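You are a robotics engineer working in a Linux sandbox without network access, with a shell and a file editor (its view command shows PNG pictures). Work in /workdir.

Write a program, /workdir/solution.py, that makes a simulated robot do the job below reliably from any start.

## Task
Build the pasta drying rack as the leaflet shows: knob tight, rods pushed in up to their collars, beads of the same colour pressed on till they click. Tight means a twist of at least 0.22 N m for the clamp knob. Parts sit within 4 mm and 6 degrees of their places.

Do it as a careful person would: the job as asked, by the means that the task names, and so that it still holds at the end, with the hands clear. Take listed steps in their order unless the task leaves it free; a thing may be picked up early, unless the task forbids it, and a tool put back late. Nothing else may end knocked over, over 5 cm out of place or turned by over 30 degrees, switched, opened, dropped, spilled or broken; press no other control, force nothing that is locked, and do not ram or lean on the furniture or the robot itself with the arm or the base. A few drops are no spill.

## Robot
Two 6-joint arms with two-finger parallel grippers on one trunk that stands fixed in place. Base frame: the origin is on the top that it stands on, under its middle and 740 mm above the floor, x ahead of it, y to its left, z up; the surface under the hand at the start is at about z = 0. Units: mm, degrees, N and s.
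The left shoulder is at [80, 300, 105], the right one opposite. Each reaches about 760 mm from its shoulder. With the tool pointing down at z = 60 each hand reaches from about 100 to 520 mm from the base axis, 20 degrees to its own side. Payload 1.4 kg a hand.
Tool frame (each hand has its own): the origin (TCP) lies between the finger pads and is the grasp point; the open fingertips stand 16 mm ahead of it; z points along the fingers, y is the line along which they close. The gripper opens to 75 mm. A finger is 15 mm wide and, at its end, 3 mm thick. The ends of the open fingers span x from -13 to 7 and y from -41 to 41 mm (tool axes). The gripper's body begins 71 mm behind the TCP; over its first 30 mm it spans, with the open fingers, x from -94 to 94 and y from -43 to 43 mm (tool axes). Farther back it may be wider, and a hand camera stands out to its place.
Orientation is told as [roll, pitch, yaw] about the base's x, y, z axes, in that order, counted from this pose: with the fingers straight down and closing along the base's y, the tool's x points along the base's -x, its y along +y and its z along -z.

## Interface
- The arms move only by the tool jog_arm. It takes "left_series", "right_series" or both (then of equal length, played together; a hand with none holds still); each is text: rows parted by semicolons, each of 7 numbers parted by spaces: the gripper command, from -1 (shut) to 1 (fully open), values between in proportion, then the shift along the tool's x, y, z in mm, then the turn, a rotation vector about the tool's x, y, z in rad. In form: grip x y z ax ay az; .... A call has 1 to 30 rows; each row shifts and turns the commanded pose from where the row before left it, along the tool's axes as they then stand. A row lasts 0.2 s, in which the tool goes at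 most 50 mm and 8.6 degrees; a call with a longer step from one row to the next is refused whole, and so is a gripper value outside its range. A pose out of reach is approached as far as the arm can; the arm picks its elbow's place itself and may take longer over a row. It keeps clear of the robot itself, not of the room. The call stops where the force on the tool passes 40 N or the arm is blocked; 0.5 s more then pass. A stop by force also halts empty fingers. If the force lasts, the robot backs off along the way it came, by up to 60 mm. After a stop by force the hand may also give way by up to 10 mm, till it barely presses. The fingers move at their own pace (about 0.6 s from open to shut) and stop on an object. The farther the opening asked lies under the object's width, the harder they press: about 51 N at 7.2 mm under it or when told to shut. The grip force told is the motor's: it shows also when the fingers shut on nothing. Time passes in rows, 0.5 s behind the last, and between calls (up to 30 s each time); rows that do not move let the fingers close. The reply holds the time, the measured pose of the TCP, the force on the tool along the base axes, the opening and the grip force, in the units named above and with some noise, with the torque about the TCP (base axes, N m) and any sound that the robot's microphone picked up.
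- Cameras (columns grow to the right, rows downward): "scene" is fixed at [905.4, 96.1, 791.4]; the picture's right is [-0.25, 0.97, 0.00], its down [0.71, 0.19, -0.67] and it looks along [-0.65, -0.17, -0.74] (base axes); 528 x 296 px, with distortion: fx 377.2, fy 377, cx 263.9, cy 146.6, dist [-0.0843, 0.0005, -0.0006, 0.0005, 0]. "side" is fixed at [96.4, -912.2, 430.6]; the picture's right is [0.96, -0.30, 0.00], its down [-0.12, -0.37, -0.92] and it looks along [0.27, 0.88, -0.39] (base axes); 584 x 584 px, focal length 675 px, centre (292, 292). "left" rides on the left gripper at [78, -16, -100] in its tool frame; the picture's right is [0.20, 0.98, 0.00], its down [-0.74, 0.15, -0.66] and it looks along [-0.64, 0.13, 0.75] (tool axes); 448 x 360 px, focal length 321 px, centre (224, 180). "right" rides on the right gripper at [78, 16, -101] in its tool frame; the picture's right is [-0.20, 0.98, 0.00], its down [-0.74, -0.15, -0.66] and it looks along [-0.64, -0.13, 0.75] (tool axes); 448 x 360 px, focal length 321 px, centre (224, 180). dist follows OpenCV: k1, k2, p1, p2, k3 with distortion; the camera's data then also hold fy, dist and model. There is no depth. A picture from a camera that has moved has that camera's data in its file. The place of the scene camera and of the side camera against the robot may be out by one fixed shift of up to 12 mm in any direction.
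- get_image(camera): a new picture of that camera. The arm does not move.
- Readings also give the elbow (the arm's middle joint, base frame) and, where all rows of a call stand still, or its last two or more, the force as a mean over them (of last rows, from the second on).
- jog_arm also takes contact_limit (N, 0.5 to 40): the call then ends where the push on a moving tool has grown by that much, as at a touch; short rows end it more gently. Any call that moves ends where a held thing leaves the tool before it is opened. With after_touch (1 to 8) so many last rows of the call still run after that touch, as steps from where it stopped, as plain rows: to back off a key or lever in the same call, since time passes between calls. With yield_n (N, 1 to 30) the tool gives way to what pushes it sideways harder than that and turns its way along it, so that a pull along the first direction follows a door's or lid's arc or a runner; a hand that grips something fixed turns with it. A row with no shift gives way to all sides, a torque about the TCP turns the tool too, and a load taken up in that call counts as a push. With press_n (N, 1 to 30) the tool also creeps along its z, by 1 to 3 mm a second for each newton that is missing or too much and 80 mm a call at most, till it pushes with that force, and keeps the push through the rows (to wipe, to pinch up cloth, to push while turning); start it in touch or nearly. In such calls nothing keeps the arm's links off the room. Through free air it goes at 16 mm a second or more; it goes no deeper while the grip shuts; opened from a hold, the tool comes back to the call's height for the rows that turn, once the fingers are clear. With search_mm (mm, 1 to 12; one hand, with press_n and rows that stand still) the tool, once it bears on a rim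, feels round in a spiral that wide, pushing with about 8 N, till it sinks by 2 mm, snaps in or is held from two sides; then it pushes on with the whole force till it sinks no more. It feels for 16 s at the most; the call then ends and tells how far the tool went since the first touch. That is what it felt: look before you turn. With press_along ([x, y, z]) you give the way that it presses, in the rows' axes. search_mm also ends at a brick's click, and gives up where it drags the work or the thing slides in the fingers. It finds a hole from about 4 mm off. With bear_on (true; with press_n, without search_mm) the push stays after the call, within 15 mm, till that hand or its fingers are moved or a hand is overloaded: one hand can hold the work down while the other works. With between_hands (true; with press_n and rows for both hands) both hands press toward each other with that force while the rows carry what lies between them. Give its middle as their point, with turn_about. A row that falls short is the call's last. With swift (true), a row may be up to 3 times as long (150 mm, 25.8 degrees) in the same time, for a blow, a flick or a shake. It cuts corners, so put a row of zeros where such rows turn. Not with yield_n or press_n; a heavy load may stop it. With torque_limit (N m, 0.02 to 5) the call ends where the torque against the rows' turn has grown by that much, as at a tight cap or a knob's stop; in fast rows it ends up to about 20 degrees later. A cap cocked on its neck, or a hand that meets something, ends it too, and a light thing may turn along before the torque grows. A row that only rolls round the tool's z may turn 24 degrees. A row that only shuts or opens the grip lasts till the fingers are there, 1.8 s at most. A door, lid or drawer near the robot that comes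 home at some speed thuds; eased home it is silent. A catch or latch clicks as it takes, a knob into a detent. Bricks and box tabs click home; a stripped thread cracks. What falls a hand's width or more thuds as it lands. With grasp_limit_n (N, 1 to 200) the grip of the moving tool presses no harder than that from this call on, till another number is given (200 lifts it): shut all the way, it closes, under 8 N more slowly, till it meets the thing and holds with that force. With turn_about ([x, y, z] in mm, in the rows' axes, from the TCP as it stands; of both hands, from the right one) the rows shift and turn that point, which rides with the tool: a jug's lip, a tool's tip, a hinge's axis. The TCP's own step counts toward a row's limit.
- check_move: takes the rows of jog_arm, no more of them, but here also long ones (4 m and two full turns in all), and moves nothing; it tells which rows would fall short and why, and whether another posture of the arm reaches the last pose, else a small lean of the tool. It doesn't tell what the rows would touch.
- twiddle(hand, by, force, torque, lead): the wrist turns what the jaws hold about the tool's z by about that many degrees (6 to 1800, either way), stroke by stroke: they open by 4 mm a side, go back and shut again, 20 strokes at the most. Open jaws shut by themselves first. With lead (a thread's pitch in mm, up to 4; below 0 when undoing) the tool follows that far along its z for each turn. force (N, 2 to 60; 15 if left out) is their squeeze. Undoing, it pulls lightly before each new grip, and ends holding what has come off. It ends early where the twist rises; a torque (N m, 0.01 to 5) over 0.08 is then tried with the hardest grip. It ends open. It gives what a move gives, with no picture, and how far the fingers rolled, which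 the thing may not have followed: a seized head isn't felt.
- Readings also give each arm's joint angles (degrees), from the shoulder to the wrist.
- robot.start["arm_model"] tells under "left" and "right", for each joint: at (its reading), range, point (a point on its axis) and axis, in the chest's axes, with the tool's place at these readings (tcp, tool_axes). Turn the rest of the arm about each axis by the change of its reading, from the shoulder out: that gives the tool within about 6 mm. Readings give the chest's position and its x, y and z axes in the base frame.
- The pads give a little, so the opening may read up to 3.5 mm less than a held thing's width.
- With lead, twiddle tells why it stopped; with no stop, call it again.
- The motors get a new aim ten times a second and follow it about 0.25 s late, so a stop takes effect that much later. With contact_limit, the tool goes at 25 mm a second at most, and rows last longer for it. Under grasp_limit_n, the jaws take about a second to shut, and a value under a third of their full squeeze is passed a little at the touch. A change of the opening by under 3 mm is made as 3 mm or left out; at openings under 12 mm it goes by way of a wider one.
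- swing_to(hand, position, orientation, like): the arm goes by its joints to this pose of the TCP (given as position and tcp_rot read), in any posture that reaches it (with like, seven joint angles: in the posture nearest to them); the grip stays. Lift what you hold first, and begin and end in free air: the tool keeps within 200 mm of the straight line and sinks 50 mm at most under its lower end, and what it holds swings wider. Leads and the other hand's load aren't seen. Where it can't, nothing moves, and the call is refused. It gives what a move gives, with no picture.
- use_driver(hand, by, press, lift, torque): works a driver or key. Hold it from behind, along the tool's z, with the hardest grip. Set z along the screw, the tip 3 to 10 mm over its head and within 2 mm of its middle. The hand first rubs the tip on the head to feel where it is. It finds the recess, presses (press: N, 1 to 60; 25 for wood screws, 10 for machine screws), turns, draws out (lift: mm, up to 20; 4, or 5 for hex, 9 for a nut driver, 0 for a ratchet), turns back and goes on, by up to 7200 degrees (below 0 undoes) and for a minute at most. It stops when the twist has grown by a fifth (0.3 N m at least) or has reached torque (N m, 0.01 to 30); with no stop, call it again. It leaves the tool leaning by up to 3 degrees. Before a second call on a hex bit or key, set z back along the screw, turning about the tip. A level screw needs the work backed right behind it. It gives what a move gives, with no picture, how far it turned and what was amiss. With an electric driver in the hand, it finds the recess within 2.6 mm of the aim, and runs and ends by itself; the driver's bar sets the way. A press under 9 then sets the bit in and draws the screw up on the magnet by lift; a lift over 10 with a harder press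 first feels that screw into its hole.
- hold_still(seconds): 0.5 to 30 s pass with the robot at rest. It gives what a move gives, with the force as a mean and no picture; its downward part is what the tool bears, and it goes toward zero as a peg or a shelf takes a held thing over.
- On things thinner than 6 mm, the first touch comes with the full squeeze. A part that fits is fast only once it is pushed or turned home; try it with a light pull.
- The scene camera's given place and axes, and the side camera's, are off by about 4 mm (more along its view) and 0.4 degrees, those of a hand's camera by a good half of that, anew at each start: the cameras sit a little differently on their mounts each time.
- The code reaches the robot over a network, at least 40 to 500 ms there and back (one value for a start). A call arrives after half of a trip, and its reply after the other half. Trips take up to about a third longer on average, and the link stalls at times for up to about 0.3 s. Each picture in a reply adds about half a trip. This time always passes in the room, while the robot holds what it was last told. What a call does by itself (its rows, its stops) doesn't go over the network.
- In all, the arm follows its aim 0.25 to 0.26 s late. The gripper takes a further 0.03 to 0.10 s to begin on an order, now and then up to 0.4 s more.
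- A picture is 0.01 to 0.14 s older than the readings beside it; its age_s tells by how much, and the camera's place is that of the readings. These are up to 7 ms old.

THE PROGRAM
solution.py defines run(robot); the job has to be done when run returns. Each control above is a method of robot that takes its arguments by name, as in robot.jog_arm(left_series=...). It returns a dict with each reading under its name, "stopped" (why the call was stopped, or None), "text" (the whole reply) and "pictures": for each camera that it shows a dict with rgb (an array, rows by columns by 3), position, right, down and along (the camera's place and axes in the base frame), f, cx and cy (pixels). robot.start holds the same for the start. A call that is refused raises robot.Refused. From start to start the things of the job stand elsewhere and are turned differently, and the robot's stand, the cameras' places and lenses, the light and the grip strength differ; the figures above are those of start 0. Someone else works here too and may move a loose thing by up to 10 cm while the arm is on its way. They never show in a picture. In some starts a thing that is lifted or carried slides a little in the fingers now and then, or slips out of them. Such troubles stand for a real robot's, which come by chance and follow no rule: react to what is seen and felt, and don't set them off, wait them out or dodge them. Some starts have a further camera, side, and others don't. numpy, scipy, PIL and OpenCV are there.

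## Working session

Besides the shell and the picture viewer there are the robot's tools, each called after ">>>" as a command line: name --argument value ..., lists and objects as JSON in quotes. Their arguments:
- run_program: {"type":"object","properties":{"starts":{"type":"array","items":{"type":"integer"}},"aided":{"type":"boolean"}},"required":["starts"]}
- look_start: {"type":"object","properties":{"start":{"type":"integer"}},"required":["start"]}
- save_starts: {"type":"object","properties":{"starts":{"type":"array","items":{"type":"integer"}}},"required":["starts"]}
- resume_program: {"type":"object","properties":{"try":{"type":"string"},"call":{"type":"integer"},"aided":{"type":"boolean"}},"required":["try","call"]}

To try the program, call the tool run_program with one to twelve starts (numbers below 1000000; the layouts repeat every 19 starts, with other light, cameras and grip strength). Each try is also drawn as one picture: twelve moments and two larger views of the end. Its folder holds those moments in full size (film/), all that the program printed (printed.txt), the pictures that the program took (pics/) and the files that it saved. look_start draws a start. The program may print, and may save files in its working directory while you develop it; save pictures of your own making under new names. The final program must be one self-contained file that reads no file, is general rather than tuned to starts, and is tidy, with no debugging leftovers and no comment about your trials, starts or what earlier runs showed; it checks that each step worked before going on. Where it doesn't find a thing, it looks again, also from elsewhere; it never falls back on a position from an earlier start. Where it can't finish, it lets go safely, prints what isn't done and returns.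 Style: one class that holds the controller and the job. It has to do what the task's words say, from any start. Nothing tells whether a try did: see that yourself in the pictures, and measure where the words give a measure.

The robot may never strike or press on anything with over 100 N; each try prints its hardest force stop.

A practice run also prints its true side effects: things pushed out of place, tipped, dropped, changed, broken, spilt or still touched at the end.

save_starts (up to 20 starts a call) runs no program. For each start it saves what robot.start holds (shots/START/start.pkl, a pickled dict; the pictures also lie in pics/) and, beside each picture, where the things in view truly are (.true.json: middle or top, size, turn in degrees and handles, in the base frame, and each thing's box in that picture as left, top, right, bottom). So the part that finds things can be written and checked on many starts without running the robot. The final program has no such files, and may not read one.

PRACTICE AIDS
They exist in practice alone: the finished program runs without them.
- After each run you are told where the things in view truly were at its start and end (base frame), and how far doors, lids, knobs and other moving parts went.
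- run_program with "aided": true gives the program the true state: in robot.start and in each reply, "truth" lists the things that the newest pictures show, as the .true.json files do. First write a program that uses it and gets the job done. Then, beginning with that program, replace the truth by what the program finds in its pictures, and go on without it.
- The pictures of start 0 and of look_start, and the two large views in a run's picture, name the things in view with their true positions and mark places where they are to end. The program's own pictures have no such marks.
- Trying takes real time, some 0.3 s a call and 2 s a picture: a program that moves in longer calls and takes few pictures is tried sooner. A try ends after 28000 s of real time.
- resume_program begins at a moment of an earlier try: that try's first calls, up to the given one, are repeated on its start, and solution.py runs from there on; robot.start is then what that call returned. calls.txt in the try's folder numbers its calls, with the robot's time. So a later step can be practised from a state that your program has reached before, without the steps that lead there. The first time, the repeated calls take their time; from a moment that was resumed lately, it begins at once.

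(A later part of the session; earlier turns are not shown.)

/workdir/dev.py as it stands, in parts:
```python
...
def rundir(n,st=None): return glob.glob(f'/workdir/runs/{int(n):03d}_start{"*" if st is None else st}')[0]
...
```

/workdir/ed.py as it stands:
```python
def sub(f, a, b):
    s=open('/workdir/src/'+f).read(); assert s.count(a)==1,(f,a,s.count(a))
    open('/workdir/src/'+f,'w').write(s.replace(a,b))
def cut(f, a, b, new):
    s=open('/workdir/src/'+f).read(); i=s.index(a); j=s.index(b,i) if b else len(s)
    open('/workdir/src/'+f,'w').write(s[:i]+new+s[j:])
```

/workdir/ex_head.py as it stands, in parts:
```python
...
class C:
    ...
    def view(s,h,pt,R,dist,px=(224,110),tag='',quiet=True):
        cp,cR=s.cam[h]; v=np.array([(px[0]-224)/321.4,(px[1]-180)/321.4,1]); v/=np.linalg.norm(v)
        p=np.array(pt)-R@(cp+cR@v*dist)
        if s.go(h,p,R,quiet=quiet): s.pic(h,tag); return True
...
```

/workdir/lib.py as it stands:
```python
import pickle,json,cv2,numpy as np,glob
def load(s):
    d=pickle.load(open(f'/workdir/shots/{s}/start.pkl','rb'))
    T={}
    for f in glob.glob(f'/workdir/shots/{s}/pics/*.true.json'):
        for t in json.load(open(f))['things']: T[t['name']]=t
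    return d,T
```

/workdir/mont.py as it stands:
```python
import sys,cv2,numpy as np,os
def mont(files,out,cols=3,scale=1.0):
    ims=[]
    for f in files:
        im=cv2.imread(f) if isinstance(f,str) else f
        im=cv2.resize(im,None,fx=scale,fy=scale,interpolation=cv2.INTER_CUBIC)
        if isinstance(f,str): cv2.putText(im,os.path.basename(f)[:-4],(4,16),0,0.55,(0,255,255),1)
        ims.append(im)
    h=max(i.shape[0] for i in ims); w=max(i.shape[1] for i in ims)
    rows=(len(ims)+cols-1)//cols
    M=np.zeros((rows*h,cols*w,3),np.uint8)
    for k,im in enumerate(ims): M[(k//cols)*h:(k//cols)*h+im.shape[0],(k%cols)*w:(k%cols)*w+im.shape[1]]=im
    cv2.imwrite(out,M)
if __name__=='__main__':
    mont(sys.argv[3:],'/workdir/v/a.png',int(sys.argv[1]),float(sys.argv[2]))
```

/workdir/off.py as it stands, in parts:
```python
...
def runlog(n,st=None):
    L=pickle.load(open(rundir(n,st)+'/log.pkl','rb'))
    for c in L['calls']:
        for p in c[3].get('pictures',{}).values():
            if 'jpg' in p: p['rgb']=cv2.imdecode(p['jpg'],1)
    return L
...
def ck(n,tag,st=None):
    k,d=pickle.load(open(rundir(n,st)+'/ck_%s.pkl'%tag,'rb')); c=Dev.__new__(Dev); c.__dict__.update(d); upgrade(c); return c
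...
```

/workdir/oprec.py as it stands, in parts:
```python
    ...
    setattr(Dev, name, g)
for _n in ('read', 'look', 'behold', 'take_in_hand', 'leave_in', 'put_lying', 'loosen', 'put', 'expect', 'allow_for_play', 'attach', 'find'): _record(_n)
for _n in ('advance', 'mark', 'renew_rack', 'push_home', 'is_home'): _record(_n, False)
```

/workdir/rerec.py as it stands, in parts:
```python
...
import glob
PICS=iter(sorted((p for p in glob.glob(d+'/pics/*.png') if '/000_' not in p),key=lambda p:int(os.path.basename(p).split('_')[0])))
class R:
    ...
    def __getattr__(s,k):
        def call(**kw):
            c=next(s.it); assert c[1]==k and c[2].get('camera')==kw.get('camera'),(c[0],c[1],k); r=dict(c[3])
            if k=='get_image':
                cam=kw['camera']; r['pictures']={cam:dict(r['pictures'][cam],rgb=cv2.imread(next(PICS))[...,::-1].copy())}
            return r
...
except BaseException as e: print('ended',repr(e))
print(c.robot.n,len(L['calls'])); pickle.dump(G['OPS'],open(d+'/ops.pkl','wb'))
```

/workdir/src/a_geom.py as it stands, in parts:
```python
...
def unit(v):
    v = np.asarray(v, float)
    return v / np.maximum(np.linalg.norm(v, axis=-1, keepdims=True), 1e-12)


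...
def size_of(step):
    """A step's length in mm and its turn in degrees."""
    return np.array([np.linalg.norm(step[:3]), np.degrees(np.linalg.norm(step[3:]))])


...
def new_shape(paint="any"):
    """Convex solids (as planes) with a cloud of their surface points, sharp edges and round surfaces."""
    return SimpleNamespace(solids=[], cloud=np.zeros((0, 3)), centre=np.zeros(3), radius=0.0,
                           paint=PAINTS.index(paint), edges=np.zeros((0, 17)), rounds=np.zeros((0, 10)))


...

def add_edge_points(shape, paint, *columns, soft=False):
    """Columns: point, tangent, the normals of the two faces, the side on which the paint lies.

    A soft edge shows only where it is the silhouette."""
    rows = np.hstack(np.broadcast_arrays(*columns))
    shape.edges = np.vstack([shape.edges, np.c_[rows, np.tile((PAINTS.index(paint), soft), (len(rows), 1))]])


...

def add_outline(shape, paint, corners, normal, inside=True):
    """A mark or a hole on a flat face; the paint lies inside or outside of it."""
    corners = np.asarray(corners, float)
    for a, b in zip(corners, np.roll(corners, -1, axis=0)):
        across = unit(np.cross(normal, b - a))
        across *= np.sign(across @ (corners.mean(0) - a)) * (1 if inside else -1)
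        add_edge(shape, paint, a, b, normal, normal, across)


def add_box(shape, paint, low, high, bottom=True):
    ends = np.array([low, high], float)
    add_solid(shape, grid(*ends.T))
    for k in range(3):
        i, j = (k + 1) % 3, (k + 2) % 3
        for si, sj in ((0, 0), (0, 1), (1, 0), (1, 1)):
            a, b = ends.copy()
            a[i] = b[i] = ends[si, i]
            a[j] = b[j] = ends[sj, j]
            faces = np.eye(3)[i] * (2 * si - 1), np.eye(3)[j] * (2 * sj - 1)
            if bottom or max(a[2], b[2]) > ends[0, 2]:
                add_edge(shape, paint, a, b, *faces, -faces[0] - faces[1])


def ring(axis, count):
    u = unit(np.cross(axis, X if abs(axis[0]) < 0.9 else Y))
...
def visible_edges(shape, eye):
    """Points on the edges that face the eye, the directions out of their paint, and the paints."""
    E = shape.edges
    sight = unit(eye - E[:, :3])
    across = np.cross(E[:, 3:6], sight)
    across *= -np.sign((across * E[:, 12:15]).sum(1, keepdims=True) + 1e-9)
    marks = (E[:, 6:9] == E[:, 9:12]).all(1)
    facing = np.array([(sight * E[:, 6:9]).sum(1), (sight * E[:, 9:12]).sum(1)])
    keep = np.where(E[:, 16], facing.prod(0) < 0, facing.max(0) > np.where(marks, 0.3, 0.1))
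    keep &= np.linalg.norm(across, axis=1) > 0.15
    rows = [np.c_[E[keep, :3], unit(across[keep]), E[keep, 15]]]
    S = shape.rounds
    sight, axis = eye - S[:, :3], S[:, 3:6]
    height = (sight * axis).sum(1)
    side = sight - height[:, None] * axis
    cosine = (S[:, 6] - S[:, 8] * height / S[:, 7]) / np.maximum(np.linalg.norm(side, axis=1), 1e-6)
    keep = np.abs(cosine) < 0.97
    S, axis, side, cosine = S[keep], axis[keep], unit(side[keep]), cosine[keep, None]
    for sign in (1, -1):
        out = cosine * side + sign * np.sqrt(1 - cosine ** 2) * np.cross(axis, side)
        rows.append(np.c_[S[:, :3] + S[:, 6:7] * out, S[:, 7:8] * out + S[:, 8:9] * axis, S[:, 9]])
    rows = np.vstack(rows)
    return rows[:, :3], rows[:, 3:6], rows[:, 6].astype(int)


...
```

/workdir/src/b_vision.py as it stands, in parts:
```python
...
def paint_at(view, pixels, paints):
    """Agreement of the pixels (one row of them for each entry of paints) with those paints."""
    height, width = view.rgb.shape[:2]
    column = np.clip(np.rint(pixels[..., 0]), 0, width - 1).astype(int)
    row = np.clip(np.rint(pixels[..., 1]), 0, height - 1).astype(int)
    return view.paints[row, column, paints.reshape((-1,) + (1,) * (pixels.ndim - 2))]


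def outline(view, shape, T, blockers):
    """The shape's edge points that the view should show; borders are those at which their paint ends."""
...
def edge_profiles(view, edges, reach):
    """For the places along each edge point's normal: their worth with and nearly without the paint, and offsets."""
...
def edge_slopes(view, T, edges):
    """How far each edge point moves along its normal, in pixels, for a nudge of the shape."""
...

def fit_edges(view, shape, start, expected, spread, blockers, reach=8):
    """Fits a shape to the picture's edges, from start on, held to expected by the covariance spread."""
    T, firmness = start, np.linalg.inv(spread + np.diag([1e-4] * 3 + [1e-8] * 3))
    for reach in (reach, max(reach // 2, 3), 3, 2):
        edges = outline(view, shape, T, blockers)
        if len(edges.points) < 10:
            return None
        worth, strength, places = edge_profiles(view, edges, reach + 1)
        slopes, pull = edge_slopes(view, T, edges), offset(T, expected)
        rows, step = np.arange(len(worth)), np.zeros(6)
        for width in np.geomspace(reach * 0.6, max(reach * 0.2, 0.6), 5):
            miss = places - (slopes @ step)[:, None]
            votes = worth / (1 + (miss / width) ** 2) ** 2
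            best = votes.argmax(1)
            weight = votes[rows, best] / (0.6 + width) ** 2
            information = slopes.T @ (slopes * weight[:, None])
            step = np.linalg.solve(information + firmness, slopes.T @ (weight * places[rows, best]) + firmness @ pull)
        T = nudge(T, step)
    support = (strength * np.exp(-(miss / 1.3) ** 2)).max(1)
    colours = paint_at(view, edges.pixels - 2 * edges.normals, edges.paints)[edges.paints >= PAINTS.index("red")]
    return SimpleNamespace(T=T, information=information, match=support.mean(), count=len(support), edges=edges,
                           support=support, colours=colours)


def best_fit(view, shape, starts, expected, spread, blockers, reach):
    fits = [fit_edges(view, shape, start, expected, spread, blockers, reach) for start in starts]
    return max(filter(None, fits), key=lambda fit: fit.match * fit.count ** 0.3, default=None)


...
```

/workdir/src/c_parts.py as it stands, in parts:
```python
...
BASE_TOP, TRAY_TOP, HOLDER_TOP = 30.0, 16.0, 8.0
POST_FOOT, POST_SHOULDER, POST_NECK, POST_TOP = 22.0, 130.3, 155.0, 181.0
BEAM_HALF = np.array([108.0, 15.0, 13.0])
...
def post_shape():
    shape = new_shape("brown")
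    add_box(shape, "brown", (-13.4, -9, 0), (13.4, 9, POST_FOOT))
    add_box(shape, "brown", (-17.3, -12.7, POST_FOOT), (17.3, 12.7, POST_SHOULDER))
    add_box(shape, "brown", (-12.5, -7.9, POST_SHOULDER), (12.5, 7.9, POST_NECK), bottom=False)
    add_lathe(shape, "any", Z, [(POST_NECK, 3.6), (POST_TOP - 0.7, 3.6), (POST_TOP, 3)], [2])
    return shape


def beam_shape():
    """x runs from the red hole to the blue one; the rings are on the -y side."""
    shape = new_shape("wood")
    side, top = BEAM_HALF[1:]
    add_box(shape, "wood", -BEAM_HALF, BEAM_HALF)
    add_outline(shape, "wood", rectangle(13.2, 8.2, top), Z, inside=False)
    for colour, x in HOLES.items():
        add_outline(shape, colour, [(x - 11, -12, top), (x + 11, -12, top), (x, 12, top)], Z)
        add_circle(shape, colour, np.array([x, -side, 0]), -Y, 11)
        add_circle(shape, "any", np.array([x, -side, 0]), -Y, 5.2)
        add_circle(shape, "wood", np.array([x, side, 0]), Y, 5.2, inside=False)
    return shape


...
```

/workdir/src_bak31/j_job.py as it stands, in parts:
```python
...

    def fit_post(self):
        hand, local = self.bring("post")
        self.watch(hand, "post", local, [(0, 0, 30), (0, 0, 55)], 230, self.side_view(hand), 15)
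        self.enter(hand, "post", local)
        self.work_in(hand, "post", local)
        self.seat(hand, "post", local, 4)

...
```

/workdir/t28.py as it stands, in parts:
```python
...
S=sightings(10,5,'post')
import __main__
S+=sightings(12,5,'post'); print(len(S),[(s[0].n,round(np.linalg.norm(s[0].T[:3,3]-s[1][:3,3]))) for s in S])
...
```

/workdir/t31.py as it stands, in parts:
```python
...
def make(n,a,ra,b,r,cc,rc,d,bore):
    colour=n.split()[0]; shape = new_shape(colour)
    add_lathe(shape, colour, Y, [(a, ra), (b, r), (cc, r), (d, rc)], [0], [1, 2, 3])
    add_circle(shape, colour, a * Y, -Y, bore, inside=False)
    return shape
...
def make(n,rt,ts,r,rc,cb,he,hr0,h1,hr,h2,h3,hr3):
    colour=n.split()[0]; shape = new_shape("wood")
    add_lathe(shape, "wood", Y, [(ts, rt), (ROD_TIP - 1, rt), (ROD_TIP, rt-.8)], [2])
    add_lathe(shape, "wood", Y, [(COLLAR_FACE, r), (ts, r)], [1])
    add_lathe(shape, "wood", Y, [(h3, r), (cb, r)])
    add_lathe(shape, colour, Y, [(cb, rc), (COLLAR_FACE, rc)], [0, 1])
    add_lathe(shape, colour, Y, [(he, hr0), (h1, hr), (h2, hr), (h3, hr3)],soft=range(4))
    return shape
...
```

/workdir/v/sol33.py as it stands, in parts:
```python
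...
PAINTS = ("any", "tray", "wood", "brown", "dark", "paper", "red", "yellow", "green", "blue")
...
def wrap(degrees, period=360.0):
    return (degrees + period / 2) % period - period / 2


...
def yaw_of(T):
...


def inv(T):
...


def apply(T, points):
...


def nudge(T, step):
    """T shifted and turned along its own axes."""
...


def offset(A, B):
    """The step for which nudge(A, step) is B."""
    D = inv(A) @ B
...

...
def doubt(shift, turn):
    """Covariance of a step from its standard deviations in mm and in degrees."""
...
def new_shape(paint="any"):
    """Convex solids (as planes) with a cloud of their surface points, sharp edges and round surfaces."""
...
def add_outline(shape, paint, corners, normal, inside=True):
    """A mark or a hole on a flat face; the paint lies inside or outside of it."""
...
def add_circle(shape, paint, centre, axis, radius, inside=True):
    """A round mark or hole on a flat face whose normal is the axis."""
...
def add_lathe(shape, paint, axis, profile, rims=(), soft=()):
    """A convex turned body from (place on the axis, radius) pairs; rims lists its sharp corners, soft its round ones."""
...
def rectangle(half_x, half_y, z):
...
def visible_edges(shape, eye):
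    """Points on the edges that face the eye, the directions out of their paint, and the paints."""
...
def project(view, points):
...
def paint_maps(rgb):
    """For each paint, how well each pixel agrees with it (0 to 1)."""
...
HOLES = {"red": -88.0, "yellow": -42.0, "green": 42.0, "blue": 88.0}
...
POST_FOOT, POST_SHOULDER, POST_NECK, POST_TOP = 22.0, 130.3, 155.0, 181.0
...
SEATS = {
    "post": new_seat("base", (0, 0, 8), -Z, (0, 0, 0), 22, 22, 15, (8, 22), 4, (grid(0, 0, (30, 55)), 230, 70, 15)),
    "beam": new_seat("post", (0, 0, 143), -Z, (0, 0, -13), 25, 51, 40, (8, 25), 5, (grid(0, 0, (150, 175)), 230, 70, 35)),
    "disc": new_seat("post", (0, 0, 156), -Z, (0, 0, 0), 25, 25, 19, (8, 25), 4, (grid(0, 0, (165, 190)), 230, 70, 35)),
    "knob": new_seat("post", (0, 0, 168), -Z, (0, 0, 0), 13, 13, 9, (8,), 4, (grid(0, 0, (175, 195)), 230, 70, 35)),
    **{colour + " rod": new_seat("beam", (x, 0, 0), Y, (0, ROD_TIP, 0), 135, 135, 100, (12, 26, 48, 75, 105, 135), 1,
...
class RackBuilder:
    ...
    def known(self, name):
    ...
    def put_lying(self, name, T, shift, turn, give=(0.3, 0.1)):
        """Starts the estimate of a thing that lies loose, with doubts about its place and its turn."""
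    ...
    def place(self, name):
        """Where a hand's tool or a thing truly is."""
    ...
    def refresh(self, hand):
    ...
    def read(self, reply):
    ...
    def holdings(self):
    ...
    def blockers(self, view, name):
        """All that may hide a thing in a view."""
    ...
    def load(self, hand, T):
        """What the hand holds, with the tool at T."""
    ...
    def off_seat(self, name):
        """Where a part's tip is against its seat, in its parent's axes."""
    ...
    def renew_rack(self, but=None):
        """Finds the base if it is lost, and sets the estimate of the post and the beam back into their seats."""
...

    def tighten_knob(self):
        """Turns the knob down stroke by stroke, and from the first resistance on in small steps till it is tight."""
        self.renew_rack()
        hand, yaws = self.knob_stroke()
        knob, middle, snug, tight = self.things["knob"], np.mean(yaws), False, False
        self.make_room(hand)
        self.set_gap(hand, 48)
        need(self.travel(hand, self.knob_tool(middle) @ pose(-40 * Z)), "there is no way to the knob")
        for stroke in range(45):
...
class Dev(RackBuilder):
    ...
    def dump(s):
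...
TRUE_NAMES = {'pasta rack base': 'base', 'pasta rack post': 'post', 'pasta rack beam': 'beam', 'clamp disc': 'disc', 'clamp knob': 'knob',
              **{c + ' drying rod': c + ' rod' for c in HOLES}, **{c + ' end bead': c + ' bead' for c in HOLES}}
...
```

```bash
cd /workdir && cat > bench.py <<'EOF'
# bench.py run start [from-tag to-tag]: the present estimator on a run's recorded operations
from off import *
import off,glob
def bench(run,st,first='fit_post',last=None,verbose=False):
    d=rundir(run,st); L=pickle.load(open(d+'/log.pkl','rb')); C={c[0]:c for c in L['calls']}
    ops=L.get('ops') or pickle.load(open(d+'/ops.pkl','rb'))
    P=dict(zip([n for n in C if C[n][1]=='get_image'],sorted((p for p in glob.glob(d+'/pics/*.png') if '/000_' not in p),key=lambda p:int(os.path.basename(p).split('_')[0]))))
    c=ck(run,first.replace(' ','_'),st); off.LOG=sys.stdout if verbose else open(os.devnull,'w')
    class R:
        t=0; truth={}
        def get_image(s,camera):
            s.n+=1; r=C[s.n][3]; return dict(r,pictures={camera:dict(r['pictures'][camera],rgb=cv2.imread(P[s.n])[...,::-1].copy())})
    c.robot=R(); c.locate=lambda n:None; c.marks={}
    on=False; entries=[]; errs={}; rel={}; step=None; skip=0; probed=set()
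    for op,n,a,arms,knob in ops:
        if op=='mark':
            step=a[0]; on=on or step==first
            if step==last: break
        if not on: continue
        c.robot.n=n
        if skip and op in('loosen','put'): continue
        skip=0
        if arms:
            for h,(play,held) in arms.items():
                c.arms[h].held=held
                if op!='read' and np.any(c.arms[h].play!=play): c.arms[h].play=play; c.refresh(h)
        if step=='tighten_knob' and knob is not None: c.things['knob'].local=knob
        if op=='read': c.read(C[n][3])
        elif op=='found': c.put_lying(a[0],a[1],2,2)
        elif op=='renew_rack': c.renew_rack(*a); skip=1
        elif op=='advance':
            if a[1] not in probed: probed.add(a[1]); c.first=c.off_seat(a[1])
        elif op in('look','behold','take_in_hand','leave_in','put_lying','loosen','put','expect','allow_for_play','attach'):
            if op=='expect' and a[0] in probed:
                name=a[0]; probed.discard(name); o=c.off_seat(name); w=np.abs(SEATS[name].way)<.5
                entries.append('%s %s'%(name[0]+name.split()[-1][0] if ' ' in name else name,np.round(o[w],1).tolist())+(' y%.1f'%wrap(yaw_of(c.place(name))-yaw_of(c.place(SEATS[name].parent)),180) if name in('post','beam') else ''))
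                rel.setdefault(name.split()[-1],[]).append(o[w])
            getattr(c,op)(*a)
            if op=='look':
                tr=C[c.robot.n][3].get('truth') or []; tr=tr['things'] if isinstance(tr,dict) else tr
                for t in tr:
                    k=TRUE_NAMES.get(t['name'])
                    if k and (k in a[1:] or k in c.holdings()) and c.known(k):
                        e=np.r_[apply(c.place(k),c.things[k].shape.centre)-t['centre'],wrap(yaw_of(c.place(k))-t['yaw']-90,180) if k in('post','beam') else 0]
                        if np.abs(e[:3]).max()<12: errs.setdefault(k.split()[-1]+('H' if k in c.holdings() else 'F' if k in c.fitted else ''),[]).append(e)
    return c,entries,errs,rel
if __name__=='__main__':
    from multiprocessing import Pool
    jobs=[(*map(int,x.split('/')[:2]),*x.split('/')[2:]) for x in sys.argv[1:]]
    def job(j): return bench(*j)[1:]
    with Pool(2) as p: R=p.map(job,jobs)
    E={};Q={}
    for j,(en,er,rel) in zip(jobs,R):
        print(j[1],' | '.join(en).replace(', ',','))
        for k,v in er.items(): E.setdefault(k,[]).extend(v)
        for k,v in rel.items(): Q.setdefault(k,[]).extend(v)
    print(' | '.join('%s m%s s%s'%(k,np.mean(E[k],0).round(1).tolist(),np.std(E[k],0).round(1).tolist()) for k in('postF','beamH','beamF','rodH','rodF','beadH') if k in E).replace(', ',','))
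    print('entry',' | '.join('%s m%s rms%s'%(k,np.mean(v,0).round(1).tolist(),np.sqrt(np.mean(np.square(v),0)).round(1).tolist()) for k,v in Q.items()))
EOF
cat > b33.sh <<'EOF'
OMP_NUM_THREADS=1 python3 bench.py "33/24/fit_post/check_blue rod" "33/28/fit_post/check_blue rod" "33/33/fit_post/check_blue rod" "33/41/fit_post/fit_bead_green bead"
EOF
time sh b33.sh
```

```text
24 post [0.1,0.5] y-0.1 | beam [0.7,-0.6] y-0.1 | disc [-0.6,0.4] | knob [-0.5,0.3] | br [0.8,1.1] | gr [1.0,-0.2] | yr [0.6,-0.5] | rr [1.1,-1.2] | br [1.5,4.7] | bb [-0.2,1.7] | gr [3.5,3.2] | gb [0.2,0.6] | yr [-1.5,3.1] | yb [-0.3,1.6] | rr [0.7,3.5] | rb [0.3,2.1]
28 post [-0.2,0.3] y0.2 | beam [0.9,-0.7] y-0.4 | disc [0.2,0.4] | knob [1.8,-0.5] | br [1.5,-0.8] | gr [1.7,-0.4] | yr [0.0,1.3] | rr [1.9,0.1] | br [2.3,3.8] | bb [-0.5,1.0] | gr [-0.6,3.6] | gb [-0.3,0.7] | yr [1.9,3.2] | yb [-0.4,1.6] | rr [2.3,3.6] | rb [-0.3,2.2]
33 post [-0.1,0.1] y0.4 | beam [0.2,0.5] y0.4 | disc [-0.7,0.1] | knob [0.1,0.4] | br [-0.2,-0.4] | gr [-0.1,-1.8] | yr [-0.2,0.4] | rr [0.6,-1.6] | br [2.5,4.1] | bb [-0.6,1.4] | gr [1.5,3.3] | gb [-0.6,1.3] | yr [-1.4,3.6] | yb [-0.3,1.1] | rr [-1.6,3.4] | rb [0.1,1.7]
41 post [-0.4,-0.2] y-0.0 | beam [-0.5,1.4] y0.2 | disc [0.5,-0.2] | knob [0.1,-0.2] | br [-0.2,-0.7] | gr [-1.5,-2.0] | yr [-0.1,-0.9] | rr [-2.1,-1.3] | br [2.0,3.8] | bb [-0.0,1.1]
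postF m[0.2,-0.1,-0.7,0.5] s[0.8,1.9,0.4,1.8] | beamH m[1.6,0.3,0.2,-0.1] s[0.8,0.6,0.5,0.4] | beamF m[0.8,-0.3,0.1,0.0] s[0.7,1.2,0.5,0.5] | rodH m[0.5,-1.1,0.2,0.0] s[0.9,1.4,1.1,0.0] | rodF m[0.8,-0.8,0.1,0.0] s[0.6,1.4,1.0,0.0] | beadH m[0.7,-0.2,0.3,0.0] s[0.6,1.3,1.2,0.0]
entry post m[-0.1, 0.2] rms[0.2, 0.3] | beam m[0.3, 0.1] rms[0.6, 0.9] | disc m[-0.1, 0.2] rms[0.5, 0.3] | knob m[0.4, -0.0] rms[0.9, 0.3] | rod m[0.6, 1.3] rms[1.5, 2.6] | bead m[-0.2, 1.4] rms[0.4, 1.5]
real	0m57.433s
user	1m46.016s
sys	0m5.860s
```

```bash
cd /workdir && python3 - <<'EOF'
from ed import *
cut('b_vision.py','def fit_edges','def best_fit','''SWELL = float(__import__("os").environ.get("SWELL", 0.8))


def fit_edges(view, shape, start, expected, spread, blockers, reach=8):
    """Fits a shape to the picture's edges, from start on, held to expected by the covariance spread.

    Blur lets a thing swell or shrink by a part of a pixel all round; that is fitted as a seventh unknown."""
    T, firmness = start, block_diag(np.linalg.inv(spread + np.diag([1e-4] * 3 + [1e-8] * 3)), SWELL ** -2)
    for reach in (reach, max(reach // 2, 3), 3, 2):
        edges = outline(view, shape, T, blockers)
        if len(edges.points) < 10:
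            return None
        worth, strength, places = edge_profiles(view, edges, reach + 1)
        slopes, pull = np.c_[edge_slopes(view, T, edges), edges.borders], np.r_[offset(T, expected), 0]
        rows, step = np.arange(len(worth)), np.zeros(7)
        for width in np.geomspace(reach * 0.6, max(reach * 0.2, 0.6), 5):
            miss = places - (slopes @ step)[:, None]
            votes = worth / (1 + (miss / width) ** 2) ** 2
            best = votes.argmax(1)
            weight = votes[rows, best] / (0.6 + width) ** 2
            information = slopes.T @ (slopes * weight[:, None])
            step = np.linalg.solve(information + firmness, slopes.T @ (weight * places[rows, best]) + firmness @ pull)
        T = nudge(T, step[:6])
    information = information[:6, :6] - np.outer(information[6, :6], information[6, :6]) / (information + firmness)[6, 6]
    support = (strength * np.exp(-(miss / 1.3) ** 2)).max(1)
    colours = paint_at(view, edges.pixels - 2 * edges.normals, edges.paints)[edges.paints >= PAINTS.index("red")]
    return SimpleNamespace(T=T, information=information, match=support.mean(), count=len(support), edges=edges,
                           support=support, colours=colours, swell=step[6])


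''')
EOF
cat ed.py | head -20; SWELL=0.8 sh b33.sh | tail -2
```

```text
def sub(f, a, b):
    s=open('/workdir/src/'+f).read(); assert s.count(a)==1,(f,a,s.count(a))
    open('/workdir/src/'+f,'w').write(s.replace(a,b))
def cut(f, a, b, new):
    s=open('/workdir/src/'+f).read(); i=s.index(a); j=s.index(b,i) if b else len(s)
    open('/workdir/src/'+f,'w').write(s[:i]+new+s[j:])
postF m[0.1,-0.2,-0.6,0.3] s[0.9,1.7,0.4,1.7] | beamH m[1.6,0.2,0.6,-0.1] s[0.8,0.7,0.9,0.4] | beamF m[0.6,-0.2,0.2,-0.0] s[0.8,1.3,0.6,0.5] | rodH m[0.3,-1.0,0.4,0.0] s[0.9,1.4,1.2,0.0] | rodF m[0.5,-0.6,0.2,0.0] s[0.8,1.3,0.9,0.0] | beadH m[0.5,-0.2,0.4,0.0] s[0.9,1.2,1.1,0.0]
entry post m[-0.3, 0.1] rms[0.3, 0.3] | beam m[0.4, 0.3] rms[1.0, 1.6] | disc m[-0.1, 0.3] rms[0.6, 0.3] | knob m[0.4, 0.0] rms[1.0, 0.3] | rod m[0.5, 1.3] rms[1.4, 2.6] | bead m[-0.3, 1.3] rms[0.4, 1.4]
```

```bash
cd /workdir && cat > t48.py <<'EOF'
from bench import *
def raw(run,st,n):
    d=rundir(run,st); L=pickle.load(open(d+'/log.pkl','rb')); C={c[0]:c for c in L['calls']}
    P=dict(zip([n for n in C if C[n][1]=='get_image'],sorted((p for p in glob.glob(d+'/pics/*.png') if '/000_' not in p),key=lambda p:int(os.path.basename(p).split('_')[0]))))
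    return cv2.imread(P[n])[...,::-1].copy(),L['marks'][n],C[n][3]
if __name__=='__main__':
    ims=[]
    for st,n,name,w,h in eval(sys.argv[1]):
        rgb,m,_=raw(33,st,n); px=[x[2] for x in m if x[0]==name][-1]; k=int(sys.argv[2])
        c=np.array([px[:,0].mean(),px[:,1].max()-h/2+8]) if name=='post' else (px.min(0)+px.max(0))/2
        x0,y0=np.maximum((c-(w/2,h/2)).astype(int),0)
        im=cv2.resize((255*(rgb[y0:y0+h,x0:x0+w]/255)**.6).astype(np.uint8),None,fx=k,fy=k,interpolation=cv2.INTER_CUBIC)
        for p in px: cv2.circle(im,tuple(np.round((p-(x0,y0)+.5)*k-.5).astype(int)),2,(0,0,255),-1)
        ims.append(im[::-1,::-1,::-1].copy())
    mont(ims,'v/a.png',int(sys.argv[3]))
EOF
grep -B2 -m1 -A6 "PIC" <(sed -n '/STEP fit_beam/,$p' runs/033_start41/log.txt | sed -n '40,60p') | cut -c1-100 | grep -A1 PIC;  grep -A1 PIC <(sed -n '/STEP fit_beam/,$p' runs/033_start33/log.txt | sed -n '40,60p') | cut -c1-100; python3 t48.py "[(24,86,'post',90,130)]" 8 1
```

```text
#89 t188 PIC left
    holder       True m0.66 n209 d[-3.  -2.2  3. ] [-0.3  0.3 -0.4] -> [ 252.5 -233.4   -0.3] y0.6 t
--
#90 t188 PIC right
    beam         True m0.77 n49 d[-0.2 -0.1 -0.1] [-0.   0.2 -0.1] -> [219.8   7.  213.5] y3.5 t0.9
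#94 t202 PIC left
    post         True m0.77 n167 d[-0.1  0.7  0.1] [-0.3  0.1  0.1] -> [370.1 -98.3   7.9] y-3.1 t0.
--
#95 t202 PIC right
    beam         True m0.83 n35 d[ 0.2  0.  -0.1] [-0.2  0.1 -0. ] -> [371.7 -98.  183.6] y-3.1 t0.3
--
#104 t217 PIC left
    post         True m0.77 n168 d[0.1 0.5 0.1] [-0.3  0.1  0. ] -> [370.2 -98.1   7.9] y-3.1 t0.2
--
#105 t217 PIC right
    beam         True m0.82 n35 d[ 0.2  0.  -0.1] [-0.2  0.1 -0. ] -> [371.  -98.4 185. ] y-3.1 t0.2
```

View /workdir/v/a.png

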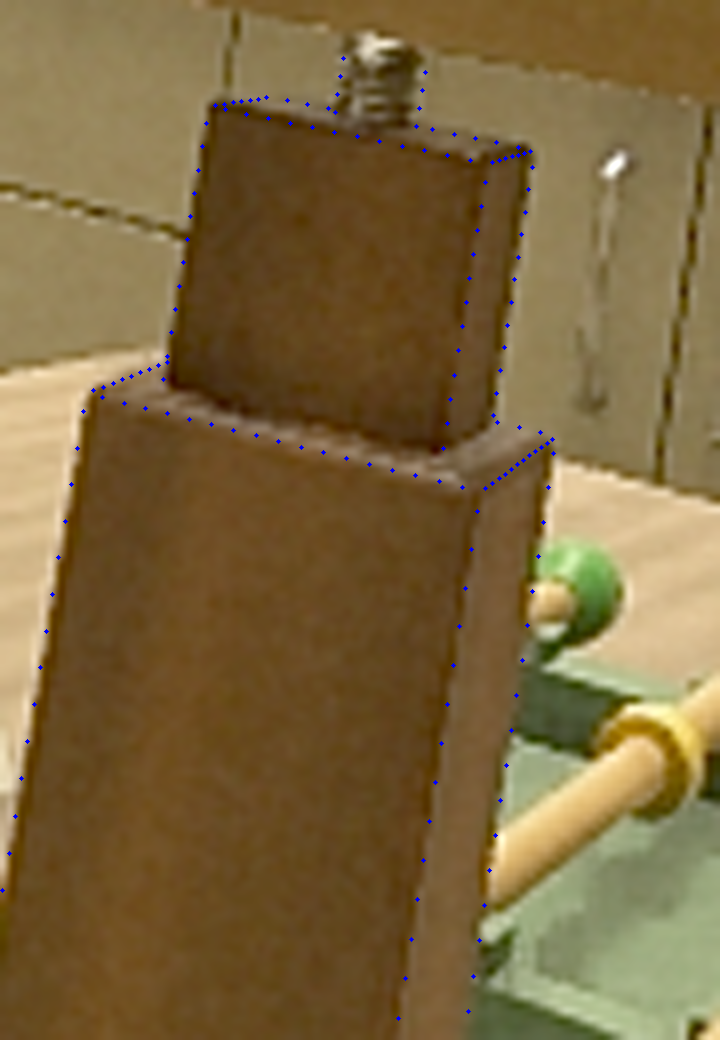

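```bash
cd /workdir && python3 - <<'EOF'
import json,glob
t=json.load(open(glob.glob('shots/5/pics/*scene*.true.json')[0])); t=t['things'] if isinstance(t,dict) else t
for x in t: print(x['name'],x['size'],x.get('foot_top_z'))
EOF
cat fitdims.py | head -70
```

```text
pasta rack base [150.0, 190.0, 30.0] [0.0, 31.0]
pasta rack post [26.0, 36.0, 181.0] [4.0, 185.0]
pasta rack beam [30.0, 216.0, 26.0] [16.0, 42.0]
clamp disc [38.0, 36.0, 12.0] [16.0, 28.0]
red drying rod [22.0, 22.0, 240.0] [16.0, 42.0]
yellow drying rod [22.0, 22.0, 240.0] [16.0, 42.0]
green drying rod [22.0, 22.0, 240.0] [16.0, 42.0]
blue drying rod [22.0, 22.0, 240.0] [16.0, 42.0]
clamp knob [34.0, 34.0, 30.0] [16.0, 46.0]
red end bead [20.0, 20.0, 22.0] [16.0, 36.0]
yellow end bead [20.0, 20.0, 22.0] [16.0, 36.0]
green end bead [20.0, 20.0, 22.0] [16.0, 36.0]
blue end bead [20.0, 20.0, 22.0] [16.0, 36.0]
rod holder [280.0, 200.0, 30.0] [0.0, 30.0]
pasta rack parts holder [240.0, 240.0, 18.0] [0.0, 18.0]
pasta drying rack leaflet [420.0, 193.0, 265.0] [0.0, 265.0]
# generic refit of a shape's dimensions from recorded sightings
from off import *
from scipy.optimize import least_squares
def sightings(run,st,name,seed=None,script=None):
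    """replays the run with its own solution.py and records (view, pose, blockers) of each good track"""
    src=open(rundir(run,st)+'/solution.py').read(); g={'__name__':'x'}; exec(src,g); g['LOG']=open(os.devnull,'w'); g['CKS']=False
    L=runlog(run,st); out=[]; old=g['Dev'].track
    def track(s,view,n,*a,**k):
        r=old(s,view,n,*a,**k)
        if r and n.split()[-1]==name and view.hand:
            import copy; out.append((copy.copy(view),s.place(n),s.blockers(view,n),n))
        return r
    g['Dev'].track=track; g['Dev'].dump=lambda s:None; g['run'](Replay(L)); return out
def refit(S,make,p0,fixed=(),rounds=3):
    p=dict(p0); keys=[k for k in p if k not in fixed]; poses=[s[1] for s in S]
    for it in range(rounds):
        H=np.zeros((len(keys),)*2); b=np.zeros(len(keys)); ms=[]
        shapes={}
        for i,(v,T,bl,n) in enumerate(S):
            if n not in shapes: shapes[n]=(make(n,**p),[make(n,**{**p,k:p[k]+.02}) for k in keys])
            sh,alts=shapes[n]
            f=fit_edges(v,sh,poses[i],poses[i],doubt(3,2),bl,4)
            if f is None or f.count<40: continue
            poses[i]=T=f.T; e=outline(v,sh,T,bl); w,st,pl=edge_profiles(v,e,3); vo=w/(1+(pl/1.5)**2)**2; j=vo.argmax(1); r=np.arange(len(j)); wt=vo[r,j]; y=pl[r,j]
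            A=edge_slopes(v,T,e); eye=apply(inv(T),v.T[:3,3]); B=[]
            for a in alts:
                P=visible_edges(a,eye)[0]; d=np.linalg.norm(P[None]-e.points[:,None],axis=2); k=d.argmin(1); good=d.min(1)<.1
                B.append(good*((project(v,apply(T,P[k]))-e.pixels)*e.normals).sum(1)/.02)
            B=np.array(B).T; N=np.linalg.inv(A.T@(A*wt[:,None])+np.linalg.inv(doubt(3,2))); AB=A.T@(B*wt[:,None])
            H+=B.T@(B*wt[:,None])-AB.T@N@AB; b+=B.T@(wt*y)-AB.T@N@A.T@(wt*y); ms.append(f.match)
        d=np.linalg.solve(H+np.eye(len(keys))*.5,b); sd=np.sqrt(np.diag(np.linalg.inv(H+np.eye(len(keys))*.5)))
        for k,x in zip(keys,d): p[k]+=x
        print(len(ms),round(np.mean(ms),3),{k:round(float(p[k]),2) for k in keys})
    print(sd)
```

```bash
cd /workdir && python3 - <<'EOF'
from ed import *
sub('a_geom.py','edges=np.zeros((0, 17))','edges=np.zeros((0, 18))')
cut('a_geom.py','def add_edge_points','def add_outline','''def add_edge_points(shape, paint, *columns, soft=False, bevel=0.0):
    """Columns: point, tangent, the normals of the two faces, the side on which the paint lies.

    A soft edge shows only where it is the silhouette. bevel is the radius to which the edge is rounded."""
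    rows = np.hstack(np.broadcast_arrays(*columns))
    shape.edges = np.vstack([shape.edges, np.c_[rows, np.tile((PAINTS.index(paint), soft, bevel), (len(rows), 1))]])


def add_edge(shape, paint, a, b, face_a, face_b, inward, bevel=0.0):
    a, b = np.asarray(a, float), np.asarray(b, float)
    length = np.linalg.norm(b - a)
    end = min(1.5 / length, 0.2)
    points = a + np.linspace(end, 1 - end, int(np.clip(length / 2, 3, 36)))[:, None] * (b - a)
    add_edge_points(shape, paint, points, unit(b - a), face_a, face_b, inward, bevel=bevel)


''')
sub('a_geom.py','def add_box(shape, paint, low, high, bottom=True):','def add_box(shape, paint, low, high, bottom=True, bevels=(0, 0, 0)):')
sub('a_geom.py','-faces[0] - faces[1])\n\n\ndef ring','-faces[0] - faces[1], bevels[k])\n\n\ndef ring')
sub('a_geom.py','''    rows = [np.c_[E[keep, :3], unit(across[keep]), E[keep, 15]]]
''','''    corner = E[:, 6:9] + E[:, 9:12]
    points = E[:, :3] + E[:, 17:] * (unit(np.where(facing.prod(0)[:, None] < 0, across, corner)) - corner)
    rows = [np.c_[points[keep], unit(across[keep]), E[keep, 15]]]
''')
EOF
cat > t49.py <<'EOF'
from bench import *
import copy
from multiprocessing import Pool
def get(j):
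    out=[]; old=Dev.track; last={}
    def track(s,view,n,*a,**k):
        r=old(s,view,n,*a,**k); L=inv(view.T)@s.place(n)
        if r and view.hand and (n,view.hand) not in last or r and view.hand and size_of(offset(last[n,view.hand],L))@(1,2)>8:
            last[n,view.hand]=L; v=copy.copy(view); v.paints=v.paints.astype(np.float16); v.coarse=None; v.smooth=None; v.paints=None
            out.append((v,s.place(n),s.blockers(view,n),n,n in s.holdings()))
        return r
    Dev.track=track; bench(*j); Dev.track=old; return out
if __name__=='__main__':
    with Pool(2) as p: R=p.map(get,[(33,24,'fit_post','fit_bead_red bead'),(33,28,'fit_post','check_blue rod'),(33,33,'fit_post','check_blue rod'),(33,41,'fit_post','fit_bead_blue bead')])
    S=sum(R,[]); pickle.dump(S,open('v/sight33.pkl','wb'))
    from collections import Counter; print(Counter(s[3].split()[-1] for s in S))
EOF
SWELL=0.01 OMP_NUM_THREADS=1 python3 t49.py; ls -la v/sight33.pkl
```

```text
Counter({'tray': 257, 'beam': 242, 'holder': 229, 'rod': 207, 'post': 205, 'bead': 55, 'knob': 39, 'disc': 28, 'base': 17})
-rw-r--r-- 1 agent agent 268025423 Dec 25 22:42 v/sight33.pkl
```

```bash
cd /workdir && cat > t50.py <<'EOF'
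from bench import *
def prep(v):
    v.smooth=cv2.GaussianBlur(v.rgb.astype(np.float32),(0,0),.6); v.paints=paint_maps(v.rgb); return v
def refit(S,make,p0,fixed=(),rounds=3,swell=.5):
    p=dict(p0); keys=[k for k in p if k not in fixed]; poses=[s[1] for s in S]
    for it in range(rounds):
        H=np.zeros((len(keys),)*2); b=np.zeros(len(keys)); ms=[]; shapes={}; sw=[]; res=[]
        for i,(v,T,bl,n,held) in enumerate(S):
            if n not in shapes: shapes[n]=(make(n,**p),[make(n,**{**p,k:p[k]+.01}) for k in keys])
            sh,alts=shapes[n]; prep(v)
            f=fit_edges(v,sh,poses[i],S[i][1],doubt(3,2),bl,4)
            if f is not None and f.count>=30:
                poses[i]=T=f.T; e=outline(v,sh,T,bl); w,st,pl=edge_profiles(v,e,3); vo=w/(1+(pl/1.5)**2)**2; j=vo.argmax(1); r=np.arange(len(j)); wt=vo[r,j]; y=pl[r,j]
                A=np.c_[edge_slopes(v,T,e),e.borders]; eye=apply(inv(T),v.T[:3,3]); B=[]
                for a in alts:
                    P=visible_edges(a,eye)[0]; d=np.linalg.norm(P[None]-e.points[:,None],axis=2); k=d.argmin(1); good=d.min(1)<.05
                    B.append(good*((project(v,apply(T,P[k]))-e.pixels)*e.normals).sum(1)/.01)
                Pi=block_diag(np.linalg.inv(doubt(3,2)),swell**-2); g=A.T@(wt*y)+Pi@np.r_[offset(T,S[i][1]),0]
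                B=np.array(B).T; N=np.linalg.inv(A.T@(A*wt[:,None])+Pi); AB=A.T@(B*wt[:,None])
                H+=B.T@(B*wt[:,None])-AB.T@N@AB; b+=B.T@(wt*y)-AB.T@N@g; ms.append(f.match); sw.append((N@g)[6]); res.append(np.sqrt((wt*(y-A@N@g)**2).sum()/wt.sum()))
            v.smooth=v.paints=None
        d=np.linalg.solve(H+np.eye(len(keys))*.5,b); sd=np.sqrt(np.diag(np.linalg.inv(H+np.eye(len(keys))*.5)))
        for k,x in zip(keys,d): p[k]+=x
        print(len(ms),'match %.3f res %.3f swell %.2f+-%.2f'%(np.mean(ms),np.mean(res),np.mean(sw),np.std(sw)),{k:round(float(p[k]),2) for k in keys})
    print(sd)
def load(name,every=1): return [s for s in pickle.load(open('v/sight33.pkl','rb')) if s[3].split()[-1]==name][::every]
def post(n,a,b,r,rh,na,nb,nr,sh,nt,top,sr):
    s=new_shape('brown'); add_box(s,'brown',(-13.4,-9,0),(13.4,9,POST_FOOT)); add_box(s,'brown',(-a,-b,POST_FOOT),(a,b,sh),True,(rh,rh,r))
    add_box(s,'brown',(-na,-nb,sh),(na,nb,nt),False,(nr,nr,nr)); add_lathe(s,'any',Z,[(nt,sr),(top-.7,sr),(top,sr-.6)],[2]); return s
def beam(n,l,w,h,r,ring_,hole,back,tx,ty):
    s=new_shape('wood'); add_box(s,'wood',(-l,-w,-h),(l,w,h),True,(r,r,r)); add_outline(s,'wood',rectangle(13.2,8.2,h),Z,inside=False)
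    for colour,x in HOLES.items():
        add_outline(s,colour,[(x-tx,-ty,h),(x+tx,-ty,h),(x,ty,h)],Z); add_circle(s,colour,np.array([x,-w,0]),-Y,ring_)
        add_circle(s,'any',np.array([x,-w,0]),-Y,hole); add_circle(s,'wood',np.array([x,w,0]),Y,back,inside=False)
    return s
if __name__=='__main__':
    if sys.argv[1]=='post': refit(load('post',2),post,dict(a=17.8,b=12.9,r=1.5,rh=1.,na=12.5,nb=7.9,nr=.5,sh=130.3,nt=155.,top=181.,sr=3.6),['top'])
    if sys.argv[1]=='beam': refit(load('beam',2),beam,dict(l=108.,w=15.,h=13.,r=1.,ring_=11.1,hole=5.2,back=5.2,tx=11.1,ty=12.1))
EOF
export OMP_NUM_THREADS=1; python3 t50.py post > v/p.txt & python3 t50.py beam; wait; cat v/p.txt
```

```text
118 match 0.819 res 0.298 swell -0.00+-0.10 {'l': 108.0, 'w': 15.07, 'h': 13.0, 'r': 1.04, 'ring_': 11.06, 'hole': 5.2, 'back': 5.22, 'tx': 10.98, 'ty': 12.03}
114 match 0.815 res 0.289 swell 0.05+-0.09 {'l': 107.99, 'w': 14.97, 'h': 13.08, 'r': 0.94, 'ring_': 11.06, 'hole': 5.2, 'back': 5.2, 'tx': 11.04, 'ty': 12.04}
119 match 0.817 res 0.303 swell -0.00+-0.10 {'l': 108.0, 'w': 15.06, 'h': 13.03, 'r': 1.04, 'ring_': 11.05, 'hole': 5.2, 'back': 5.22, 'tx': 10.99, 'ty': 12.01}
[0.04 0.03 0.02 0.08 0.03 0.03 0.02 0.05 0.04]
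60 match 0.823 res 0.286 swell 0.00+-0.09 {'a': 17.71, 'b': 13.15, 'r': 1.99, 'rh': 1.75, 'na': 12.71, 'nb': 8.03, 'nr': 0.85, 'sh': 130.4, 'nt': 155.2, 'sr': 3.55}
60 match 0.802 res 0.296 swell 0.01+-0.09 {'a': 17.6, 'b': 12.89, 'r': 1.56, 'rh': 1.97, 'na': 12.7, 'nb': 8.1, 'nr': 0.97, 'sh': 130.54, 'nt': 155.4, 'sr': 3.52}
60 match 0.828 res 0.270 swell 0.02+-0.10 {'a': 17.59, 'b': 13.08, 'r': 1.73, 'rh': 2.13, 'na': 12.7, 'nb': 8.12, 'nr': 1.05, 'sh': 130.62, 'nt': 155.47, 'sr': 3.5}
[0.15 0.26 0.87 0.75 0.14 0.16 0.59 0.37 0.27 0.03]
```

```bash
cd /workdir && cat > t51.py <<'EOF'
from t50 import *
def base(n,a,b,r,rv,top,lo):
    s=new_shape('wood'); add_box(s,'wood',(-a,-b,lo),(a,b,top),True,(r,r,rv)); add_outline(s,'wood',rectangle(14.2,9.2,top),Z,inside=False); return s
def tray(n,a,r,top):
    s=new_shape('tray'); add_box(s,'tray',(-a,-a,0),(a,a,top),True,(r,r,r)); return s
def holder(n,a,b,r,top,ra,ry,rw,rt):
    s=new_shape('tray'); add_box(s,'tray',(-a,-b,0),(a,b,top),True,(r,r,r))
    for y in (-ry,ry): add_box(s,'tray',(-ra,y-rw,top),(ra,y+rw,rt),False,(r,r,r))
    return s
def bead(n,e0,r0,c0,R,c1,e1,r1,bore):
    colour=n.split()[0]; s=new_shape(colour); add_lathe(s,colour,Y,[(-e0,r0),(-c0,R),(c1,R),(e1,r1)],[0],[1,2,3]); add_circle(s,colour,-e0*Y,-Y,bore,inside=False); return s
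def rod(n,tr,tip,sh,r,c0,c1,cr,h0,hr0,h1,hR,h2,h3,hr3):
    colour=n.split()[0]; s=new_shape('wood')
    add_lathe(s,'wood',Y,[(sh,tr),(tip-1,tr),(tip,tr-.8)],[2]); add_lathe(s,'wood',Y,[(c1,r),(sh,r)],[1]); add_lathe(s,'wood',Y,[(h3,r),(c0,r)])
    add_lathe(s,colour,Y,[(c0,cr),(c1,cr)],[0,1]); add_lathe(s,colour,Y,[(h0,hr0),(h1,hR),(h2,hR),(h3,hr3)],soft=range(4)); return s
w=sys.argv[1]
if w=='post': refit(load('post'),post,dict(a=18,b=13,r=2.5,rh=2.,na=12.7,nb=8,nr=1,sh=130.5,nt=155.4,top=181.,sr=3.55),['top','a','b','nb'],3)
if w=='base': refit(load('base'),base,dict(a=95,b=75,r=1.,rv=1,top=30.,lo=3.),['a'])
if w=='tray': refit(load('tray',4),tray,dict(a=120,r=1.,top=16),['a'])
if w=='holder': refit(load('holder',3),holder,dict(a=100,b=140,r=.5,top=8,ra=95,ry=75,rw=4.8,rt=24),['b'])
if w=='bead': refit(load('bead'),bead,dict(e0=10.8,r0=7.7,c0=6.7,R=10.7,c1=6.3,e1=10.5,r1=7.4,bore=4.5),['e1'],3,.1)
if w=='rod': refit(load('rod',2),rod,dict(tr=3.7,tip=120,sh=107.6,r=5,c0=-23,c1=-15,cr=9,h0=-118.7,hr0=6.3,h1=-113.1,hR=10.65,h2=-103.5,h3=-97.7,hr3=6),['c1'],3,.1)
EOF
export OMP_NUM_THREADS=1; (for w in post base tray; do echo $w; python3 t51.py $w | tail -2; done) > v/p.txt & for w in holder bead rod; do echo $w; python3 t51.py $w | tail -2; done; wait; cat v/p.txt; python3 t48.py "[(24,888,'red bead',70,60),(24,892,'red bead',70,60),(28,567,'green bead',70,60)]" 7 3 2>&1 | tail -1
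```

```text
holder
71 match 0.724 res 0.381 swell 0.01+-0.17 {'a': 99.79, 'r': 0.87, 'top': 7.27, 'ra': 95.07, 'ry': 75.16, 'rw': 5.05, 'rt': 23.32}
[0.14 0.38 0.25 0.14 0.12 0.1  0.25]
bead
52 match 0.781 res 0.399 swell 0.00+-0.01 {'e0': 10.63, 'r0': 8.24, 'c0': 7.29, 'R': 10.66, 'c1': 6.18, 'r1': 7.26, 'bore': 3.99}
[0.31 0.08 0.23 0.04 0.2  0.17 0.1 ]
rod
100 match 0.804 res 0.363 swell -0.00+-0.04 {'tr': 3.65, 'tip': 120.2, 'sh': 107.94, 'r': 4.97, 'c0': -22.89, 'cr': 9.21, 'h0': -118.2, 'hr0': 6.59, 'h1': -112.65, 'hR': 10.74, 'h2': -103.27, 'h3': -97.57, 'hr3': 6.2}
[0.05 0.47 0.43 0.01 0.07 0.03 0.23 0.06 0.21 0.03 0.19 0.21 0.11]
post
83 match 0.769 res 0.354 swell -0.02+-0.10 {'r': 3.84, 'rh': 4.27, 'na': 12.67, 'nr': 0.68, 'sh': 130.47, 'nt': 155.23, 'sr': 3.45}
[0.56 0.86 0.09 0.2  0.32 0.17 0.02]
base
16 match 0.956 res 0.102 swell -0.05+-0.14 {'b': 75.02, 'r': -0.89, 'rv': 0.08, 'top': 29.78, 'lo': 4.33}
[0.23 0.64 0.73 0.71 0.67]
tray
59 match 0.834 res 0.206 swell 0.00+-0.07 {'r': 0.59, 'top': 15.72}
[0.64 0.35]
KeyError: 567
```

```bash
cd /workdir && python3 - <<'EOF'
from ed import *
sub('c_parts.py','POST_FOOT, POST_SHOULDER, POST_NECK, POST_TOP = 22.0, 130.3, 155.0, 181.0','POST_FOOT, POST_SHOULDER, POST_NECK, POST_TOP = 22.0, 130.5, 155.3, 181.0')
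sub('c_parts.py','(-17.3, -12.7, POST_FOOT), (17.3, 12.7, POST_SHOULDER))','(-17.55, -13.05, POST_FOOT), (17.55, 13.05, POST_SHOULDER), 1.7)')
sub('c_parts.py','(-12.5, -7.9, POST_SHOULDER), (12.5, 7.9, POST_NECK), bottom=False)','(-12.7, -8.1, POST_SHOULDER), (12.7, 8.1, POST_NECK), 1, bottom=False)')
sub('c_parts.py','[(POST_NECK, 3.6), (POST_TOP - 0.7, 3.6), (POST_TOP, 3)]','[(POST_NECK, 3.5), (POST_TOP - 0.7, 3.5), (POST_TOP, 2.9)]')
sub('c_parts.py','-BEAM_HALF, BEAM_HALF)','-BEAM_HALF, BEAM_HALF, 1)')
sub('a_geom.py','bottom=True, bevels=(0, 0, 0)):','bevel=0.0, bottom=True):')
sub('a_geom.py','bevels[k])','bevel)')
EOF
sed -i 's/,True,(rh,rh,r))/,r)/; s/,False,(nr,nr,nr))/,nr,False)/; s/,True,(r,r,r))/,r)/' t50.py
SWELL=0.01 sh b33.sh | tail -2;  SWELL=0.3 sh b33.sh | tail -2; grep -A3 "PIC left" runs/033_start28/log.txt | grep -B3 "green bead" | grep PIC | tail -3;  python3 t48.py "[(24,888,'red bead',70,60),(24,892,'red bead',70,60)]" 9 3 2>&1 | tail -1
```

```text
postF m[0.2,-0.0,-0.5,-0.7] s[0.9,1.8,0.3,1.2] | beamH m[1.3,0.4,0.6,-0.1] s[0.9,0.6,0.9,0.4] | beamF m[0.8,-0.2,0.3,0.0] s[0.7,1.3,0.6,0.4] | rodH m[0.6,-0.8,0.3,0.0] s[0.9,1.4,1.3,0.0] | rodF m[1.0,-0.7,0.3,0.0] s[0.6,1.4,1.0,0.0] | beadH m[0.8,-0.2,0.2,0.0] s[0.6,1.3,1.3,0.0]
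entry post m[-0.2, -0.3] rms[0.5, 1.0] | beam m[0.2, 0.2] rms[1.0, 1.5] | disc m[-0.1, 0.3] rms[0.5, 0.4] | knob m[0.4, 0.2] rms[1.0, 0.3] | rod m[0.6, 1.1] rms[1.4, 2.3] | bead m[-0.1, 1.2] rms[0.3, 1.2]
postF m[0.3,0.1,-0.6,-0.7] s[0.9,1.7,0.3,1.2] | beamH m[1.3,0.4,0.6,-0.1] s[0.9,0.6,1.0,0.4] | beamF m[0.8,-0.1,0.2,-0.0] s[0.7,1.3,0.6,0.5] | rodH m[0.6,-0.8,0.3,0.0] s[0.9,1.4,1.2,0.0] | rodF m[0.9,-0.7,0.3,0.0] s[0.7,1.4,1.0,0.0] | beadH m[0.8,-0.2,0.2,0.0] s[0.7,1.3,1.3,0.0]
entry post m[-0.3, -0.2] rms[0.4, 0.8] | beam m[0.0, 0.4] rms[1.0, 1.6] | disc m[-0.2, 0.4] rms[0.5, 0.4] | knob m[0.4, 0.2] rms[1.0, 0.3] | rod m[0.7, 1.0] rms[1.3, 2.3] | bead m[-0.2, 1.2] rms[0.3, 1.3]
#539 t948 PIC left
#541 t950 PIC left
#545 t955 PIC left
```

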